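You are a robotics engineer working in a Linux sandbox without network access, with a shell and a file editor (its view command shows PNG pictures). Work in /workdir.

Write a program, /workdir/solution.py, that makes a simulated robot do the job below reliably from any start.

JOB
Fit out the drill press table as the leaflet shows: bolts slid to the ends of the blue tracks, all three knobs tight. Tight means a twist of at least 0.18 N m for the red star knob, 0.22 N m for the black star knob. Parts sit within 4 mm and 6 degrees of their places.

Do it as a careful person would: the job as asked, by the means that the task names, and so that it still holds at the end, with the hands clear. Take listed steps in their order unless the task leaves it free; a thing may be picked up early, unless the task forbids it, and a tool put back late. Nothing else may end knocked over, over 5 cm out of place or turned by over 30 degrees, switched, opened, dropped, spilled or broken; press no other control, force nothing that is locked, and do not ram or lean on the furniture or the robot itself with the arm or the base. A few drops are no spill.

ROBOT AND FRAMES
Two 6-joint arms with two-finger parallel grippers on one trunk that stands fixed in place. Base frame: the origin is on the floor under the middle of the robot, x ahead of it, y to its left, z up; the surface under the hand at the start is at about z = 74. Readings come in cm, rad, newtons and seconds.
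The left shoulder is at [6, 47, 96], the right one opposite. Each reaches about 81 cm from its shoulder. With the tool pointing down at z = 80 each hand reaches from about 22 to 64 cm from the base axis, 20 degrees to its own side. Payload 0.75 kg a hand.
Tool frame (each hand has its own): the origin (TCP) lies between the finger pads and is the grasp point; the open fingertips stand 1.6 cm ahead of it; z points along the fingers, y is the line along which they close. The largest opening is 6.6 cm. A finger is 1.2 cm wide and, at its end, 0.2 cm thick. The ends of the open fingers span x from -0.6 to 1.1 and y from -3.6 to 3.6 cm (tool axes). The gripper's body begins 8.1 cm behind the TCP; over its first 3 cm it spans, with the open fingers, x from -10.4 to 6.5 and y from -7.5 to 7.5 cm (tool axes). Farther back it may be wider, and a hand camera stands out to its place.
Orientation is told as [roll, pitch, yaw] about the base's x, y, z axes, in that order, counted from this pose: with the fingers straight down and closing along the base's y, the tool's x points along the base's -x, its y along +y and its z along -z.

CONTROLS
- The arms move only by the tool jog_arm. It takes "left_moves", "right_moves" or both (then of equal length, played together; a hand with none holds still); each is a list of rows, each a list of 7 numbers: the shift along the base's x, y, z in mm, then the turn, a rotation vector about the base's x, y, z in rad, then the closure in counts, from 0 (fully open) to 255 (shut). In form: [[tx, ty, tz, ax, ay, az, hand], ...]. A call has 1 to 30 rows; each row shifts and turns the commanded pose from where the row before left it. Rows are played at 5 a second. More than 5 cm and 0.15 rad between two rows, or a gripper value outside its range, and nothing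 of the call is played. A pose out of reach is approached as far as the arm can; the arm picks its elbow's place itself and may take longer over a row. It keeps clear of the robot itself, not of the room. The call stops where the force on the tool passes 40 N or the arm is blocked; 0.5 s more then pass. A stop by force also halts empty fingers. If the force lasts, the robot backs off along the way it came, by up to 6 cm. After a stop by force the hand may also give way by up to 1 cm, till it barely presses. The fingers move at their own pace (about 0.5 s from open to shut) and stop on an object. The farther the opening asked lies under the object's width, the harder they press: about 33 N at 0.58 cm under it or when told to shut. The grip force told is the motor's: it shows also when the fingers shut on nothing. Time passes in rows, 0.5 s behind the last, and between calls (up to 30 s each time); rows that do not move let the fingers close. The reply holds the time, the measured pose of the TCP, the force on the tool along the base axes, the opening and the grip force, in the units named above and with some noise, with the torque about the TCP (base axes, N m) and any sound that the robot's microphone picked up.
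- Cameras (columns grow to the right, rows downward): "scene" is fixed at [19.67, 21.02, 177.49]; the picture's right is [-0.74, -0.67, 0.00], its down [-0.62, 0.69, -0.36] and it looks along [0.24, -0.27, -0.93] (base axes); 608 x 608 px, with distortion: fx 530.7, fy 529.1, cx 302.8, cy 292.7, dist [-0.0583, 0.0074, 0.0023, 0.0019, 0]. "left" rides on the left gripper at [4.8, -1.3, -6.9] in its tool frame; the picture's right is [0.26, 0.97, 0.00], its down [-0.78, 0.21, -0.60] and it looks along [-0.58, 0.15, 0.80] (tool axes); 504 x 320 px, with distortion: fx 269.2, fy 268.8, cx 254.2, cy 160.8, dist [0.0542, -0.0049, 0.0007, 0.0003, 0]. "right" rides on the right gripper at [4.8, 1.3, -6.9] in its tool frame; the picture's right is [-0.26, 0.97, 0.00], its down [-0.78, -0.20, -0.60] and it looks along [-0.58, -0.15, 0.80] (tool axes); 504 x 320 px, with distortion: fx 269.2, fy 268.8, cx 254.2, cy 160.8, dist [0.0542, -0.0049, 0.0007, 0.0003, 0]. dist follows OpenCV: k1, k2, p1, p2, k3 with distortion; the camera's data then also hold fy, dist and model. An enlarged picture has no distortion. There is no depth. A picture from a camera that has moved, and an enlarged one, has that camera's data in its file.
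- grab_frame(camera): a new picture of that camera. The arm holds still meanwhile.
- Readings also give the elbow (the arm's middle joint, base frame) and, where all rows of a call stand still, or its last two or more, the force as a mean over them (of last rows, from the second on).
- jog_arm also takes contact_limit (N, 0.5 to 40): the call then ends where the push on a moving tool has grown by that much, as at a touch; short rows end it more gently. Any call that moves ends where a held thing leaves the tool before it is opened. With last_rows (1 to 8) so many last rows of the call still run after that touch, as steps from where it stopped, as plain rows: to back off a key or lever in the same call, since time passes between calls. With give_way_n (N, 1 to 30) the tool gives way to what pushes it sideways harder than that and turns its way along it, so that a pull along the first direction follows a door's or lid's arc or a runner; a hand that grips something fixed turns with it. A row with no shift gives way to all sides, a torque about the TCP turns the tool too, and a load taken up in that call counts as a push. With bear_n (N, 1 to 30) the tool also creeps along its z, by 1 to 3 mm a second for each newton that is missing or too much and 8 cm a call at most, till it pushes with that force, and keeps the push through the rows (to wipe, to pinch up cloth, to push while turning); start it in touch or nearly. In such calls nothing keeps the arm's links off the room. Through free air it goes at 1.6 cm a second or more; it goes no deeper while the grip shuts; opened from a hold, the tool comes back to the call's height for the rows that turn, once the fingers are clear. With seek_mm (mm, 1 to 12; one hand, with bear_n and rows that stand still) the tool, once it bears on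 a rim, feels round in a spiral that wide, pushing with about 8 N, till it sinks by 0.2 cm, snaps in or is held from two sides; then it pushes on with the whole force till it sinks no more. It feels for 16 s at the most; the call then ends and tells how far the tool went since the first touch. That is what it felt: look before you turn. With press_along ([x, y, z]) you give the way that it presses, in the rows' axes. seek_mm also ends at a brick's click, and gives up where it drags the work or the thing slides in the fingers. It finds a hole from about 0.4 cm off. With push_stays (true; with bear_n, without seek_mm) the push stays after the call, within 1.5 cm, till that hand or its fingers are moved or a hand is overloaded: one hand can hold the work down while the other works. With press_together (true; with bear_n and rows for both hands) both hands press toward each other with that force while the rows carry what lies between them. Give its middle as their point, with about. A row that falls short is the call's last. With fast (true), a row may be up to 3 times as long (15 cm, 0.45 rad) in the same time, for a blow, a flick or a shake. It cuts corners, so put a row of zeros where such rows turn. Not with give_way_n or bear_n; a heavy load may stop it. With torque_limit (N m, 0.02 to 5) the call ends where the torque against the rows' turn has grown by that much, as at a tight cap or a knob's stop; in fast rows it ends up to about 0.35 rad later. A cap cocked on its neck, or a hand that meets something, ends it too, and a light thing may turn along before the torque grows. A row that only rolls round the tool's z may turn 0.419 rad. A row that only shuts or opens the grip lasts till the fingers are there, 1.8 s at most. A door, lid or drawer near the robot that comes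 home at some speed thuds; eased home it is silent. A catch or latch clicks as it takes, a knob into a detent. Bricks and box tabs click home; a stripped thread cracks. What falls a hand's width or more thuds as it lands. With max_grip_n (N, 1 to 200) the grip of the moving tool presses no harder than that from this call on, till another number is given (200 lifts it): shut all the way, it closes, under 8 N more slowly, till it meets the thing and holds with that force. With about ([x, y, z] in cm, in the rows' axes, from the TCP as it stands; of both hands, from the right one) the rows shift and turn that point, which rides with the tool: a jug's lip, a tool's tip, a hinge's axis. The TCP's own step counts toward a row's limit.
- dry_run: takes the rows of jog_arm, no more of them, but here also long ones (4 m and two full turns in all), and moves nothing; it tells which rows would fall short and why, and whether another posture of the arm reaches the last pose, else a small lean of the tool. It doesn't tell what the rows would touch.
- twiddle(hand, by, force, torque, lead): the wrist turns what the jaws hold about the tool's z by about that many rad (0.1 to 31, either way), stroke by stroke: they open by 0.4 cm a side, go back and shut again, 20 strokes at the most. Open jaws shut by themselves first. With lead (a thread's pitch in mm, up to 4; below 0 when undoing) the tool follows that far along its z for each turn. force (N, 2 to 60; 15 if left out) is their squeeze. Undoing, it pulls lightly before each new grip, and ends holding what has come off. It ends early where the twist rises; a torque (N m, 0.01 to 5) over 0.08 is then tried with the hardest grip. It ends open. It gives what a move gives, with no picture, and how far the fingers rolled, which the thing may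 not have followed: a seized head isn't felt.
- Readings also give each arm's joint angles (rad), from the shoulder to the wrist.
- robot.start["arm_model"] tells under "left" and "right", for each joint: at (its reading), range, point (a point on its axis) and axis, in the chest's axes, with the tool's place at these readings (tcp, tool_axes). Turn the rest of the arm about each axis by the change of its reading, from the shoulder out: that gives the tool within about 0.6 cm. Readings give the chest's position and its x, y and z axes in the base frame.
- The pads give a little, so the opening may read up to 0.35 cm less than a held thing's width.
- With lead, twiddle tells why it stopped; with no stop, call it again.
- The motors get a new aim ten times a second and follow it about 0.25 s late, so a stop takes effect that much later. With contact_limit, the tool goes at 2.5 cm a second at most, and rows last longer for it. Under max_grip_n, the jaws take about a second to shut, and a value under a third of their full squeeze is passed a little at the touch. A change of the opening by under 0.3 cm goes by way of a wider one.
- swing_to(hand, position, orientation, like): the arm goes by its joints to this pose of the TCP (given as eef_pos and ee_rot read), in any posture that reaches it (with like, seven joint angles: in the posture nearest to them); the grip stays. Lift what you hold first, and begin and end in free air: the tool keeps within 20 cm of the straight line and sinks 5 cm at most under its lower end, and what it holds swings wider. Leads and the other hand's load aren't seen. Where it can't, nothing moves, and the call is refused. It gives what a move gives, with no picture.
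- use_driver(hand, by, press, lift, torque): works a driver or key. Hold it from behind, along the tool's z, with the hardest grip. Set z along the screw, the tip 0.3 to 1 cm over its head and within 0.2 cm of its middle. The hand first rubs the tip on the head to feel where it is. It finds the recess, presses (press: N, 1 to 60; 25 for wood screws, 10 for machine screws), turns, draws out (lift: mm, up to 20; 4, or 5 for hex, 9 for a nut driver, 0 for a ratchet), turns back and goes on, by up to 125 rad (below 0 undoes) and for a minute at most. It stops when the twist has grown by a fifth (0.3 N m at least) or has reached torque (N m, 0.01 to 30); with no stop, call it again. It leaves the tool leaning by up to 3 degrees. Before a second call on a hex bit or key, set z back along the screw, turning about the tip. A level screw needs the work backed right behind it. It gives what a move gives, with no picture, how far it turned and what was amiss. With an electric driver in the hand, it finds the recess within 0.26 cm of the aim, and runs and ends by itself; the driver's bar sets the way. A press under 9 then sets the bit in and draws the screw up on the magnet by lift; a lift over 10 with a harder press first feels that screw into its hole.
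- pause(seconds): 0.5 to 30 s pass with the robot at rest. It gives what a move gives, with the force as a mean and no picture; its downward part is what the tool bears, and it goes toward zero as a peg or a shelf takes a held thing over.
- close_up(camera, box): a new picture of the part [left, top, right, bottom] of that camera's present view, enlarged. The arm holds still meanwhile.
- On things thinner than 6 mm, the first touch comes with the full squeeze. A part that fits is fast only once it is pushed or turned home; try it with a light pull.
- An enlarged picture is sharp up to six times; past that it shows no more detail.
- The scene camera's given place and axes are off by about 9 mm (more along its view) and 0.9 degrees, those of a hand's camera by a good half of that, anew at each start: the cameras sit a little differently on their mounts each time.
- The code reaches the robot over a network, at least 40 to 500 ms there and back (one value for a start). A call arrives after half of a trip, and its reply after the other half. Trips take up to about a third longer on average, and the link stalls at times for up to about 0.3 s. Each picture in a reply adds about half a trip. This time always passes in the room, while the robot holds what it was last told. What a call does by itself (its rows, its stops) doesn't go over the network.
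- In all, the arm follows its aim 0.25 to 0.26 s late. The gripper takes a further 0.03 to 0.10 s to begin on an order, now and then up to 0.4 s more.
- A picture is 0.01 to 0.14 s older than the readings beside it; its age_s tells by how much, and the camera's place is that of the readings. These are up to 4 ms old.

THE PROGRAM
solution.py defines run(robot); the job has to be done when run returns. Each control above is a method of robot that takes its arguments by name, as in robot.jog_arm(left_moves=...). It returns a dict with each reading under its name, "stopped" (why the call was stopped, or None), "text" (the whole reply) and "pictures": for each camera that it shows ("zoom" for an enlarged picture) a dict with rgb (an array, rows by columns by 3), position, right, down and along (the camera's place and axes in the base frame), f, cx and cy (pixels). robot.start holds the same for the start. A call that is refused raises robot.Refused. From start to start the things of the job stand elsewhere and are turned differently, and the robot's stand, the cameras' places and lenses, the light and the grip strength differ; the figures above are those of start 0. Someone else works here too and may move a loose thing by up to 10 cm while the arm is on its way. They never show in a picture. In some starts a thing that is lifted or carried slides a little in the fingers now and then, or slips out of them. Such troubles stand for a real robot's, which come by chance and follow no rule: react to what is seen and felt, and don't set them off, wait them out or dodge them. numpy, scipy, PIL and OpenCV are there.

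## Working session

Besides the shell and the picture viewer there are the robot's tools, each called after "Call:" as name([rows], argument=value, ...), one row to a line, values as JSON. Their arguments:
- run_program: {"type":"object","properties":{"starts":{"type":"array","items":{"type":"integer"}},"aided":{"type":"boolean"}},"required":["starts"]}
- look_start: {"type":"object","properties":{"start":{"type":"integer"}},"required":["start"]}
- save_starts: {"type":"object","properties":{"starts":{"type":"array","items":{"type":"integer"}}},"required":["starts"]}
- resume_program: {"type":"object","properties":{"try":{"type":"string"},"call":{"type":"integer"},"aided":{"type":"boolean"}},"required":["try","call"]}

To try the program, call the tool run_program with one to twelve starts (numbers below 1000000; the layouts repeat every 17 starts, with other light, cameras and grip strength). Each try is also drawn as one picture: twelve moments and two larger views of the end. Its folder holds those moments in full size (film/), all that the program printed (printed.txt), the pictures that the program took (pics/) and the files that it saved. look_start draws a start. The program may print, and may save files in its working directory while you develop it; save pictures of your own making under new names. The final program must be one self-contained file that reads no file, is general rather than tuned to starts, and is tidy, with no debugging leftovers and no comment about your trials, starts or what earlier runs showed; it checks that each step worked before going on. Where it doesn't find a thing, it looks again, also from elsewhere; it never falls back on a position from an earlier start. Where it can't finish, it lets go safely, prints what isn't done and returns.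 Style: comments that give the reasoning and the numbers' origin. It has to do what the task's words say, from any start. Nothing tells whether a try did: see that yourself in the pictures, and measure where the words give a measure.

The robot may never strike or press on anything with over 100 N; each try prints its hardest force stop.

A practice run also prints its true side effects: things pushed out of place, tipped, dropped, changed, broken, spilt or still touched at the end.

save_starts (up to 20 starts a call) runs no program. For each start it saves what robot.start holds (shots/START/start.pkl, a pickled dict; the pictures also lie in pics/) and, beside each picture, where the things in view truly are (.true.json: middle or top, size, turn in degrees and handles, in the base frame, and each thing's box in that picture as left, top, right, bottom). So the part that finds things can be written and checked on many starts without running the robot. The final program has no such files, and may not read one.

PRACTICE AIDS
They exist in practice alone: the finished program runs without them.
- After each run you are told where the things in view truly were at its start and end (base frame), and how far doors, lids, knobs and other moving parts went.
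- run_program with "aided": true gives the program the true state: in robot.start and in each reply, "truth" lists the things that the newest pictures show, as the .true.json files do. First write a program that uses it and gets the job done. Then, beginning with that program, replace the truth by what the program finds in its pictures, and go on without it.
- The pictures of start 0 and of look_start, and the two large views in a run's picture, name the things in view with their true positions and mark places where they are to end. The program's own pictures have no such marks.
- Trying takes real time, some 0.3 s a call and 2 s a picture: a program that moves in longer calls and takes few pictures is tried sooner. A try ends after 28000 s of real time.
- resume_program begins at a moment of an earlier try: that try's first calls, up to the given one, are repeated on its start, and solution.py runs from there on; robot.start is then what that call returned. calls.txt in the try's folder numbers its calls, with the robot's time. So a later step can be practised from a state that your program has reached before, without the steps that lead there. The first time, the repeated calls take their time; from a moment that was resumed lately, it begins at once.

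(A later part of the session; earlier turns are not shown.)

```bash
cd /workdir; ls; wc -l src/*.py; cat build.sh
```

```text
__pycache__
build.sh
pics
resume.sh
runs
shots
solution.py
src
start0
tmp
   121 src/a_base.py
   155 src/b_solid.py
   122 src/c_parts.py
   212 src/d_edges.py
   161 src/dev.py
   167 src/e_belief.py
    28 src/exp13.py
    21 src/exp14.py
    23 src/exp15.py
    65 src/exp6.py
    22 src/exp7.py
    25 src/exp8.py
    34 src/exp9.py
   315 src/f_arm.py
    79 src/g_search.py
   237 src/h_cell.py
   288 src/i_handle.py
   127 src/j_plan.py
   386 src/k_job.py
  2588 total
#!/bin/bash
# ./build.sh            final program
# ./build.sh dev [main] development build (log, overlays, watchdog), optionally with another run()
cd /workdir
cat src/[a-z]_*.py > solution.py
if [ "$1" = dev ]; then cat src/dev.py $2 >> solution.py; echo 'run = guarded(run)' >> solution.py; fi
cat src/[a-z]_*.py > tmp/lib.py
python3 -m py_compile solution.py
```

```bash
cd /workdir; cat src/h_cell.py
```

```text
# ---------------------------------------------------------------- the work place

class Cell:
    """The robot and the things on its bench: looking, finding and moving about."""

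    def __init__(self, robot):
        self.robot, self.belief = robot, Belief()
        self.arms = [Arm(robot, self.belief, side) for side in ("left", "right")]
        self.view = Picture(robot.start["pictures"]["scene"], None)
        self.camera = Frame(self.belief, self.view.read, [0.9, 0.9, 1.5, 0.016, 0.016, 0.016])
        self.things, self.table, self.outline = [], None, None

    def add(self, kind, *details, **more):
        self.things.append(kind(self.belief, *details, **more))
        return self.things[-1]

    # ---- looking

    def picture(self, point=None, size=None):
        """From the scene camera, like Arm.picture."""
        if point is None:
            return Picture(self.robot.grab_frame(camera="scene")["pictures"]["scene"], self.camera)
        return Picture(enlarge(self.robot, "scene", self.view,
                               apply(inv(self.camera.pose()), point), size), self.camera)

    def scenery(self):
        return self.things + [arm.jaws for arm in self.arms]

    def fit(self, picture, thing, least, slips=(np.zeros(6),), frame=None, moved=0.68):
        """Take in how a thing shows, if at least this share of its edges is found.

        It may have slipped, by the spreads given in rising order. A wrong pose can
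        find more than half of the edges. So a slip is only tried while the fit is
        poor, and must reach the share moved and clearly beat the smaller slips.
        Returns whether it was found, or None if the picture does not cover its place.
        """
        belief, best, after = self.belief, 0, None
        before = belief.x, belief.P
        for number, slip in enumerate(slips):
            belief.P = before[1].copy()
            thing.loosen(slip, frame)
            share, *state = align(picture, thing, self.scenery())
            if share is None and not number:
                belief.P = before[1]
                return None
            if (share or 0) >= (max(moved, best + 0.12) if number else least):
                best, after, thing.doubted = share, state, False
            if best > 0.78 - 0.06 * number:
                break
        belief.x, belief.P = after or before
        return bool(after)

    def calibrate(self, arm):
        """Find the camera's mount from where the fingers show, open and nearly shut."""
        found = []
        for gap, point in ((OPENING, None), (2.5, apply(arm.pose(), TIP / 2 * UP))):
            arm.grip(gap)
            picture = arm.picture(point, 4.5)
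            picture.cover([])
            found.append(self.fit(picture, arm.jaws, 0.7))
        arm.grip(OPENING)
        return all(found)

    def confirm(self, eye, picture, thing, T, support):
        """Score by edges and colours that the thing lies at T, either way round.

        Returns the score, which is 2 at best, and the state of the belief if it does.
        """
        belief, shape, pictures = self.belief, thing.shape, [picture]
        middle = apply(T, shape.high[2] / 2 * UP)
        if shape.radius * picture.f[0] < 30 * norm(middle - picture.camera.pose()[:3, 3]):
            pictures = [eye.picture(middle, 2 * shape.radius + 6)]
        elif any(solid.telling for solid in shape.solids):
            pictures.append(eye.picture(middle, 12))
        before, results = self.state(thing), [(0, None)]
        for flip in (0, np.pi) if shape.period > 4 else (0,):
            X = T @ level(0, 0, 0, flip)
            thing.put(inv(support.pose()) @ X if support else X, thing.resting(4), support)
            sight(pictures[0], thing, X)
            least = 1
            for shot in pictures:
                share, belief.x, belief.P = align(shot, thing, self.scenery())
                least = min(least, share or 0)
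            alike = Patch(pictures[0], shape, inv(picture.camera.pose()) @ thing.pose(),
                          staged(self.things, picture.camera)).likeness(np.zeros((1, 6)))[0]
            if least > 0.42 and alike > 0.3:
                results.append((least + alike, self.state(thing)))
            self.restore(thing, before)
        return max(results, key=lambda result: result[0])

    def state(self, thing):
        return self.belief.x.copy(), self.belief.P.copy(), thing.base, thing.parent, thing.known

    def restore(self, thing, state):
        self.belief.x, self.belief.P = state[0].copy(), state[1].copy()
        thing.base, thing.parent, thing.known = state[2:]

    def search(self, eye, survey, things, support=None):
        """Look for these things all over a picture: on the bench, or on top of a support."""
        picture = survey.picture
        floor = support.pose()[2, 3] - BENCH + DECKS[support.shape] if support else 0.0
        for thing in things:
            others = [t for t in self.things if t.known and thing not in t.supports()
                      and t not in ((support, *support.supports()) if support else ())]
            best, kept = 0.9, None
            for T in survey.candidates(thing.shape, floor):
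                # The leaflet's drawings look like the parts, and one knob like the other.
                ray = apply(inv(picture.camera.pose()), T[None, :3, 3] + thing.shape.high[2] * UP)
                if (best > 1.45 or render(staged(others, picture.camera), ray)[0][0] < FAR
                        or any(norm(T[:3, 3] - t.pose()[:3, 3]) < 2.5 for t in others)
                        or support and support.shape.hull.distance(
                            apply(inv(support.pose()), T[None, :3, 3])) > 1):
                    continue
                score, state = self.confirm(eye, picture, thing, T, support)
                if score > best:
                    best, kept = score, state
            if kept:
                self.restore(thing, kept)
                thing.doubted = False

    def find(self, things, needed=True):
        """Search from the scene camera, then with each hand over its half of the bench."""
        def scan(eye):
            survey = Survey(eye.picture())
            if self.outline is None:
                self.outline = apply(inv(self.camera.pose()), survey.bench())
            self.search(eye, survey, [thing for thing in things if not thing.known])
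            for support in self.things:  # a small thing may have fallen on a large one
                if support.known and support.shape in DECKS:
                    self.search(eye, survey, [thing for thing in things if not thing.known
                                              and thing.shape not in DECKS and needed], support)
            return all(thing.known for thing in things)

        for thing in things:
            thing.known = False
        for arm in self.arms:
            self.park(arm)
        if scan(self) or not needed:
            return
        for (out, swing), arm in itertools.product(
                ((30, 0.9), (46, 0.8), (30, 0.2), (46, 0.3), (42, -0.2)), self.arms):
            heading = -swing * np.sign(arm.chain.shoulder[1])
            place = apply(level(*arm.chain.shoulder[:2], BENCH + 24, heading), (out, 0, 0))
            self.travel(arm, pointing(place, heading, -0.15))
            if scan(arm):
                return
        raise Failed(f"the {next(t.name for t in things if not t.known)} is not to be seen")

    def spot(self, picture, thing, close=False):
        """Fit a thing and what it lies on, and notice if one of them has been moved.

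        A close-up may hold too little of a thing to outvote a shadow or a reflection.
        """
        base, *upper = *thing.supports()[::-1], thing
        for loose in (base, *upper[-1:]):
            if self.fit(picture, loose, loose.least - 0.12 * close, loose.moves()) is False:
                raise Lost(loose)

    def hover(self, arm, thing, aside=0.0):
        """Hold a hand's camera over a thing, so that it shows between the open fingers."""
        place = thing.pose()[:3, 3]
        T = pointing(place, arm.bearing(place) + aside, 0) @ shift(8, 0, -20)
        self.travel(arm, arm.drawn_in(T, 2 * STRETCH))

    def nearest(self, thing):
        return min(self.arms, key=lambda arm: norm(thing.pose()[:3, 3] - arm.chain.shoulder))

    def recognise(self, thing):
        """Whether a thing lies about where it is thought to, as seen from one of two sides."""
        arm = self.nearest(thing)
        for aside in () if arm.held else (0.7, -0.7):
            self.hover(arm, thing, aside)
            if thing.parent:
                self.spot(arm.picture(), thing.supports()[-1])
            picture = arm.picture(apply(thing.pose(), thing.shape.high[2] / 2 * UP),
                                  2 * thing.shape.radius + 6)
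            if self.fit(picture, thing, 0.55, (thing.resting(0.15), thing.moves()[1])):
                return True
        return False

    # ---- moving about

    def obstacles(self, *skipped):
        return np.concatenate([apply(t.pose(), t.shape.top) for t in self.things
                               if t.known and t not in skipped] + [np.zeros((0, 3))])

    @staticmethod
    def clearance(T, gap, points, load=None):
        """The room around the hand at T. The fingers, placed by sight, need 7 mm less."""
        points = apply(inv(T), points[norm(points - T[:3, 3]) < 30])
        room = [solid.distance(points) for solid in HAND]
        room += [solid.distance(points) + 0.7 for solid in jaws_shape(round(gap, 2)).solids]
        if load:
            room.append(load.shape.hull.distance(apply(inv(load.local()), points)))
        return min(*room, apply(T, HAND[0].corners)[:, 2].min() - BENCH, off_platform(T) + 1.1)

    def park(self, arm):
        """Fold an arm at its own side, out of the way and out of the scene camera's view."""
        if not arm.parked:
            heading = 0.9 * np.sign(arm.chain.shoulder[1])
            place = apply(level(*arm.chain.shoulder[:2], BENCH + 26, heading), (26, 0, 0))
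            self.travel(arm, pointing(place, heading, 0), alone=False)
            arm.parked = True

    def travel(self, arm, T, alone=True):
        """Go up, over and down to T, no higher than is needed to stay clear."""
        for other in self.arms:
            if alone and other is not arm:
                self.park(other)
        arm.parked, points, load = False, self.obstacles(arm.held), arm.held
        hull = apply(load.local(), load.shape.hull.corners) if load else np.array([TIP * UP])
        for attempt in range(3):
            start = arm.pose()
            hang = max(-(hull @ X[2, :3]).min() for X in (start, T))
            # Loose parts stand up to 6 cm high, also where they are not known to be.
            for height, inward in itertools.product((7.5, 11, 15, 21), (0, 0.3, 0.6)):
                up, over = (arm.drawn_in(shift(z=max(0, BENCH + height + hang - X[2, 3])) @ X)
                            for X in (start, T))
                a, b = arm.joints_for(up), arm.joints_for(over)
                share = np.linspace(0, 1, int(abs(b - a).max() / 0.06) + 2)[:, None]
                across = a + (b - a) * share + np.sin(np.pi * share) * inward * np.array(
                    [0, -1, 1.3, 0, -0.3, 0])
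                poses = [arm.pose(q=q) for q in across]
                if all(self.clearance(X, arm.gap, points, load) > min(
                        2.5, 0.9 + 0.3 * min(norm(X[:3, 3] - Y[:3, 3]) for Y in (up, over)))
                       and apply(X, hull)[:, 2].min() > BENCH + 6.5 for X in poses):
                    break
            else:
                raise Failed("there is no clear way for the hand")
            if norm(up[:3, 3] - start[:3, 3]) > 0.5:
                arm.follow(arm.line(up))
            arm.anchor(a)
            if arm.follow(list(across[2::2]) + [b] + arm.line(T, over)):
                return
        raise Failed("the arm is blocked on its way")
```

```bash
cd /workdir; cat src/a_base.py src/b_solid.py src/c_parts.py
```

```text
"""Fit out the drill press table: bolts, insert, fence, washers, knobs, stop block.

The arms are soft and read some degrees off, while the fits leave about a
millimetre. So nothing is placed by the readings alone:
- Every part has a model of solids. Its edges are matched to the pictures, and
  one Kalman filter holds the parts' poses, the joints' offsets and the
  cameras' mounts.
- The joints stick. So moves are made in joint space, each command leading its
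  joint by its friction, and fine moves keep all joints sliding to the end.
- The table is first slid to a place where the hands reach all of its seats.

Lengths are in cm and angles in rad. A pose is a 4 x 4 matrix.
"""
import contextlib
import functools
import itertools

import cv2
import numpy as np
from scipy import ndimage
from scipy.spatial import ConvexHull, cKDTree
from scipy.spatial.transform import Rotation

BENCH = 74.0  # height of the bench top, from the task
UP = np.array([0.0, 0.0, 1.0])
DOWN = np.diag([-1.0, 1.0, -1.0])  # the tool's axes at zero roll, pitch and yaw


class Failed(Exception):
    """A step did not work; the message says what was found."""


class Lost(Failed):
    """A thing is not where it was thought to be."""

    def __init__(self, thing):
        super().__init__(f"the {thing.name} is not where it was")
        thing.doubted = True


# ---------------------------------------------------------------- poses

def norm(v):
    return np.linalg.norm(v, axis=-1)


def unit(v):
    return np.asarray(v, float) / (norm(v)[..., None] + 1e-12)


def wrap(angle, period=2 * np.pi):
    return (angle + period / 2) % period - period / 2


def turn(vector):
    return cv2.Rodrigues(np.asarray(vector, float))[0]


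def turn_of(matrix):
    return Rotation.from_matrix(matrix).as_rotvec()


def pose(axes=np.eye(3), place=(0, 0, 0)):
    result = np.eye(4)
    result[:3, :3], result[:3, 3] = axes, place
    return result


def shift(x=0.0, y=0.0, z=0.0):
    return pose(place=(x, y, z))


def level(x, y, z, yaw):
    return pose(turn(UP * yaw), (x, y, z))


def spread_over(T, shifts):
    """Copies of a pose, moved in the room by each of the shifts."""
    result = np.tile(T, (len(shifts), 1, 1))
    result[:, :3, 3] += shifts
    return result


def grid(xs, ys):
    """Level points, one for each pair of an x and a y."""
    return np.stack(np.meshgrid(xs, ys, [0.0], indexing="ij"), -1)[:, :, 0]


def inset(points, outline):
    """How far each point lies inside a convex outline that runs counterclockwise."""
    inward = unit(np.cross(UP, np.roll(outline, -1, 0) - outline))
    return (points @ inward.T - (outline * inward).sum(1)).min(-1)


def yaw_of(T):
    return np.arctan2(T[1, 0], T[0, 0])


def inv(T):
    return pose(T[:3, :3].T, -T[:3, :3].T @ T[:3, 3])


def apply(T, points):
    return np.asarray(points, float) @ T[:3, :3].T + T[:3, 3]


def step(six):
    """The small motion (shift, rotation vector) as a pose."""
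    return pose(turn(six[3:]), six[:3])


def step_of(T):
    return np.r_[T[:3, 3], turn_of(T[:3, :3])]


def squared(columns):
    """The rotation nearest to three rounded axes."""
    u, _, v = np.linalg.svd(np.array(columns, float).T)
    return u @ v


# ---------------------------------------------------------------- solids

# A colour is (mean log brightness, log red/green, log blue/green), measured in
# pictures against the bench mat beside it, so light and colour cast drop out.
# The last number is how far the brightness strays. Steel is grey on top, but
# its sides mirror the room, and may be brighter or darker than anything.
COLOURS = {
    "bench": (0.0, 0.0, 0.0, 0.2), "birch": (0.45, 0.2, -0.15, 0.2),
    "pocket": (0.1, 0.2, -0.17, 0.3), "blue": (-0.03, -0.5, 0.39, 0.2),
    "slot": (-0.35, -0.5, 0.4, 0.3), "cherry": (0.17, 0.5, -0.24, 0.2),
    "scale": (0.25, 0.26, -1.2, 0.25), "fibre": (0.09, 0.37, -0.22, 0.2),
    "walnut": (-0.14, 0.34, -0.06, 0.2), "bore": (-0.8, 0.45, -0.3, 0.5),
    "grey": (0.35, 0.08, 0.08, 0.2), "recess": (-0.4, 0.07, 0.1, 0.4),
    "steel": (0.4, 0.08, 0.09, 0.45), "mirror": (0.4, 0.08, 0.09, 1.0),
    "brass": (-0.1, 0.32, -0.54, 0.3),
    "black": (-0.8, 0.1, 0.07, 0.3), "red": (-0.35, 1.25, 0.0, 0.25),
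    "gold": (0.3, 0.3, -0.5, 0.35), "thread": (-0.8, 0.55, -0.65, 0.5),
    "finger": (-0.6, 0.14, 0.03, 0.7), "paper": (0.75, 0.08, 0.05, 0.2),
}
PAINT = {name: i for i, name in enumerate(COLOURS)}
PALETTE = np.array(list(COLOURS.values()))
# Side faces are darker than tops by this much; the rounded knobs show no such edge.
SHADE = np.array([0 if name in ("black", "red", "mirror") else 0.5 for name in COLOURS])
FAR = 1e6  # the depth of a ray that hits nothing


class Prism:
    """A convex solid between two level polygons, corners counterclockwise.

    A cut is taken away from the shape's other solids and paints what it bares.
    A solid that is not sharp hides things, but its edges are not looked for.
    A telling one must be found, as it alone shows which way round its shape is.
    """

    def __init__(self, outline, z0, z1, colour, top=None, cut=False, sharp=True, telling=False):
        self.paint, self.cut, self.sharp, self.telling = PAINT[colour], cut, sharp, telling
        low = np.c_[outline, np.full(len(outline), z0)]
        high = np.c_[outline if top is None else top, np.full(len(outline), z1)]
        sides = unit(np.cross(np.roll(low, -1, 0) - low, high - low))
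        self.normals = np.r_[sides, [UP, -UP]]
        self.offsets = np.r_[(sides * low).sum(1), z1, -z0]
        self.corners = np.r_[low, high]
        self.lines = [np.array(line) for a, b in
                      ((low, np.roll(low, -1, 0)), (high, np.roll(high, -1, 0)), (low, high))
                      for line in zip(a, b)]

    def edges(self, eye):
        return self.lines

    def distance(self, points):
        """A lower bound on the nearest point's distance; below zero if one is inside."""
        return (points @ self.normals.T - self.offsets).max(1).min(initial=FAR)

    def span(self, eye, rays):
        """Where each ray enters and leaves, and the normals that face it there."""
        rate = rays @ self.normals.T
        depth = (self.offsets - self.normals @ eye) / np.where(abs(rate) < 1e-9, 1e-9, rate)
        enter, leave = np.where(rate < 0, depth, -FAR), np.where(rate >= 0, depth, FAR)
        return (enter.max(1), leave.min(1),
                self.normals[enter.argmax(1)], -self.normals[leave.argmin(1)])


class Round(Prism):
    """An upright cylinder."""

    def __init__(self, radius, z0, z1, colour, at=(0, 0), **kind):
        self.radius, self.at, self.heights = radius, np.array(at, float), (z0, z1)
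        x, y = at
        super().__init__(rectangle(x - radius, x + radius, y - radius, y + radius),
                         z0, z1, colour, **kind)

    def rim(self, angles, z):
        return np.c_[self.at + self.radius * np.c_[np.cos(angles), np.sin(angles)],
                     np.broadcast_to(z, len(angles))]

    def edges(self, eye):
        rims = [self.rim(np.linspace(k, k + 1, 13) * np.pi / 2, z)
                for z in self.heights for k in range(4)]
        away = eye[:2] - self.at
        if norm(away) <= self.radius:
            return rims
        towards, half = np.arctan2(away[1], away[0]), np.arccos(self.radius / norm(away))
        return rims + [self.rim(np.full(2, towards + s * half), self.heights) for s in (-1, 1)]

    def span(self, eye, rays):
        enter, leave, front, back = super().span(eye, rays)
        away, flat = eye[:2] - self.at, rays[:, :2]
        a, b = (flat * flat).sum(1) + 1e-12, flat @ away
        root = b * b - a * (away @ away - self.radius ** 2)
        near, far = ((-b + s * np.sqrt(abs(root))) / a for s in (-1, 1))
        out = [np.c_[(away + flat * t[:, None]) / self.radius, 0 * t] for t in (near, far)]
        return (np.where(root > 0, np.maximum(enter, near), FAR), np.minimum(leave, far),
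                np.where((near > enter)[:, None], out[0], front),
                np.where((far < leave)[:, None], -out[1], back))


def rectangle(x0, x1, y0, y1):
    x0, x1, y0, y1 = *sorted((x0, x1)), *sorted((y0, y1))
    return np.array([(x0, y0), (x1, y0), (x1, y1), (x0, y1)], float)


def block(length, width, z0, z1, colour, at=(0, 0), **kind):
    return Prism(rectangle(-length / 2, length / 2, -width / 2, width / 2) + at,
                 z0, z1, colour, **kind)


class Shape:
    """Solids less cuts. It looks the same after a turn by its period."""

    def __init__(self, solids, period=2 * np.pi):
        self.solids, self.period = solids, period
        corners = np.concatenate([s.corners for s in solids if not s.cut])
        self.low, self.high = corners.min(0), corners.max(0)
        self.hull = Prism(rectangle(self.low[0], self.high[0], self.low[1], self.high[1]),
                          self.low[2], self.high[2], "bench")
        self.radius = norm(corners[:, :2]).max()
        self.top = self.from_above(min(0.8, self.radius / 5), 0)[0]

    def from_above(self, pitch, border):
        """Points on the top surface, their paints, and the points of the border around."""
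        axes = [np.linspace(a - border + 0.01, b + border - 0.01,
                            int((b - a + 2 * border) / pitch) + 2)
                for a, b in zip(self.low[:2], self.high[:2])]
        points = grid(*axes).reshape(-1, 3)
        depth, paint, _ = self.cast(1e4 * UP, points / 1e4 - UP)
        hit = depth < FAR
        points[hit, 2] = 1e4 - depth[hit]
        return points[hit], paint[hit], points[~hit]

    def cast(self, eye, rays):
        """The depth, paint and normal that each ray meets first."""
        depth, paint = np.full(len(rays), FAR), np.zeros(len(rays), int)
        normal = np.tile(UP, (len(rays), 1))
        enter, leave = self.hull.span(eye, rays)[:2]
        near = np.flatnonzero((enter <= leave) & (leave > 0))
        if not len(near):
            return depth, paint, normal
        spans = [(s, s.span(eye, rays[near])) for s in self.solids]
        cuts = [(s.paint, span) for s, span in spans if s.cut]
        for solid, (enter, leave, facing, _) in spans:
            if solid.cut:
                continue
            colour = np.full(len(near), solid.paint)
            for cut_paint, (begin, end, _, wall) in cuts * 2:  # twice: cuts overlap
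                inside = (begin <= enter) & (enter < end)
                if inside.any():
                    enter = np.where(inside, end, enter)
                    facing = np.where(inside[:, None], wall, facing)
                    colour[inside] = cut_paint
            hit = (0 < enter) & (enter < leave) & (enter < depth[near])
            depth[near[hit]], paint[near[hit]] = enter[hit], colour[hit]
            normal[near[hit]] = facing[hit]
        return depth, paint, normal


# ---------------------------------------------------------------- parts
# Sizes are measured in enlarged pictures and in the leaflet's view from above.
# Each part's origin is the middle of its foot. The table's x runs along the
# fence, and its y along the tracks, from their mouths to their ends.

SKIN = 0.002  # lets a cut or an inlay break the surface that it lies in
TABLE_TOP = 2.4
TRACK_X, TRACK_MOUTH, TRACK_END = 9.5, -9.5, 7.44
CHANNEL_FLOOR, CHANNEL_ROOF = TABLE_TOP - 0.82, TABLE_TOP - 0.28
POCKET_Y, POCKET_WIDTH, POCKET_FLOOR = -1.2, 5.74, 1.0
BOLT_LENGTH, HEAD_LENGTH, HEAD_HEIGHT = 5.4, 2.4, 0.35
FENCE_Y = TRACK_END - HEAD_LENGTH / 2  # where the bolts stand when they are home
FENCE_TOP, STUD_X, STUD_TOP = 3.6, 2.5, 5.6
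BLOCK_ROOF, BLOCK_TOP = 2.62, 3.8
WASHER_TOP, KNOB_TOP = 0.25, 2.2
BOARD_TOP, BOLT_SEAT, RIB_TOP = 1.4, 0.5, 2.2


def table_shape():
    top, at = TABLE_TOP, (0, POCKET_Y)
    solids = [block(28, 19, 0, top, "birch")]
    for length, width in ((POCKET_WIDTH, POCKET_WIDTH), (9.36, 2.36)):
        # The rim's 1 mm chamfer is as bright as the top; the edge shows below it.
        solids += [block(length, width, POCKET_FLOOR, top - 0.1, "pocket", at, cut=True),
                   block(length, width, top - 0.1 - SKIN, top + SKIN, "birch", at, cut=True,
                         sharp=False, top=at + rectangle(-0.5, 0.5, -0.5, 0.5)
                         * (length + 0.2, width + 0.2))]
    for x in (-TRACK_X, TRACK_X):
        def strip(half, out, end=TRACK_END):
            return rectangle(x - half, x + half, TRACK_MOUTH - out, end)
        flare = strip(0.6, 2 * SKIN, TRACK_MOUTH + 0.45)
        flare[2:, 0] = x + 0.43, x - 0.43
        solids += [Prism(strip(0.955, SKIN), top - 0.95, top + SKIN, "blue"),
                   Prism(strip(0.87, 2 * SKIN), CHANNEL_FLOOR, CHANNEL_ROOF, "slot", cut=True),
                   Prism(strip(0.435, 2 * SKIN), CHANNEL_ROOF - SKIN, top + 2 * SKIN, "slot",
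                         cut=True),
                   Prism(flare, CHANNEL_ROOF - SKIN, top + 2 * SKIN, "slot", cut=True)]
    return Shape(solids)


def octagon(radius):
    angles = np.arange(8) * np.pi / 4
    return radius * np.c_[np.cos(angles), np.sin(angles)]


def rod(radius, z0, z1, at=(0, 0), **kind):
    """A threaded rod with a chamfered, flat end."""
    return [Round(radius, z0, z1 - 0.18, "mirror", at, **kind),
            Prism(at + octagon(radius), z1 - 0.18, z1 - SKIN, "mirror",
                  top=at + octagon(radius - 0.1), sharp=False),
            Round(radius - 0.1, z1 - SKIN, z1, "steel", at, **kind)]


def bolt_shape():
    nose = [(0.65, 0.75), (0.25, HEAD_LENGTH / 2), (-0.25, HEAD_LENGTH / 2), (-0.65, 0.75)]
    head = np.r_[nose, -np.array(nose)]
    return Shape([Prism(head, 0, HEAD_HEIGHT - SKIN, "mirror"),
                  Prism(head, HEAD_HEIGHT - SKIN, HEAD_HEIGHT, "steel"),
                  *rod(0.395, HEAD_HEIGHT, BOLT_LENGTH)], np.pi)


def fence_shape():
    solids = [block(28, 4, 0, FENCE_TOP, "cherry"),
              block(27.2, 2 * SKIN, 2.04, 3.26, "scale", (0, -2)),
              *rod(0.29, FENCE_TOP, STUD_TOP, (STUD_X, 0), telling=True)]
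    sunk = FENCE_TOP - 0.18
    for at in ((-TRACK_X, 0), (TRACK_X, 0)):  # the holes are countersunk
        solids += [Prism(at + octagon(0.5), sunk - SKIN, FENCE_TOP + SKIN, "cherry",
                         top=at + octagon(0.75), cut=True, sharp=False),
                   Round(0.455, -SKIN, sunk, "bore", at, cut=True)]
    return Shape(solids)


def knob_shape(radius, hub, ring, colour):
    """A star of six barrel-shaped lobes on a hub, with a brass thread that shows on top."""
    solids = [Round(0.76 * radius, 1.0, KNOB_TOP, colour, sharp=False),
              Round(hub, 0, 1.0, colour),
              Round(ring, 0, KNOB_TOP + SKIN, "gold"),
              Round(0.81 * ring, -SKIN, KNOB_TOP + 2 * SKIN, "thread", cut=True)]
    for a in np.arange(6) * np.pi / 3:
        solids.append(Round(radius / 4, 1.15, 1.87, colour,
                            0.75 * radius * np.array([np.cos(a), np.sin(a)])))
    return Shape(solids, np.pi / 3)


TABLE, BOLT, FENCE = table_shape(), bolt_shape(), fence_shape()
BLACK_KNOB, RED_KNOB = knob_shape(2.0, 0.92, 0.543, "black"), knob_shape(1.5, 0.8, 0.44, "red")
INSERT = Shape([block(5.6, 5.6, 0, TABLE_TOP - POCKET_FLOOR, "fibre")], np.pi / 2)
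WASHER = Shape([Round(1.2, 0, WASHER_TOP, "brass"),
                Round(0.47, -SKIN, WASHER_TOP + SKIN, "brass", cut=True)], np.pi / 12)
STOP_BLOCK = Shape([block(3.6, 6.4, 0, BLOCK_TOP, "walnut"),
                    block(3.6 + SKIN, 4.2, -SKIN, BLOCK_ROOF, "walnut", cut=True),
                    Round(0.365, BLOCK_ROOF - SKIN, BLOCK_TOP + SKIN, "bore", cut=True)], np.pi)
BOLT_PLACES, WASHER_PLACES = (-7.5, -2.5), (2.5, 7.5)  # along the hardware board
BOARD = Shape([block(20, 6, 0, BOARD_TOP, "grey")]
              + [block(1.52, 2.62, BOLT_SEAT, BOARD_TOP + SKIN, "recess", (x, 0), cut=True)
                 for x in BOLT_PLACES]
              + [block(0.96, 5.0, BOARD_TOP, RIB_TOP, "grey", (x, 0)) for x in WASHER_PLACES])
LEAFLET = Shape([Prism(rectangle(-21, 21, -0.1, 0.1), 0, 26.5, "paper",  # A3, leaning back
                       top=rectangle(-21, 21, 13.3, 13.5))])

DECKS = {TABLE: TABLE_TOP, FENCE: FENCE_TOP, BOARD: BOARD_TOP}  # where a thing may come to lie

TIP = 1.6  # the fingertips' lead on the TCP, from the task
TIP_ENDS = np.array([(-0.05, 0, TIP), (0.94, 0, TIP)])


@functools.lru_cache(64)
def jaws_shape(gap):
    """Both fingers in the tool's axes: wedges, as fitted to their outline at three openings."""
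    def section(z, side):
        back = TIP - z
        return rectangle(TIP_ENDS[0, 0] - 0.348 * back, TIP_ENDS[1, 0] + 0.203 * back,
                         side * (gap / 2 + 0.094 * back), side * (gap / 2 + 0.145 + 0.426 * back))
    return Shape([Prism(section(z0, side), z0, z1, "finger", top=section(z1, side), sharp=z1 > 0)
                  for z0, z1 in ((-1.5, TIP), (-6, -1.5)) for side in (-1, 1)])


# The gripper's body, as the task gives it, and the camera on its side.
HAND = [Prism(rectangle(-10.4, 6.5, -7.5, 7.5), -22, -8.1, "finger"),
        Prism(rectangle(2.8, 7.0, -3.5, 3.5), -8.1, -6.0, "finger")]
```

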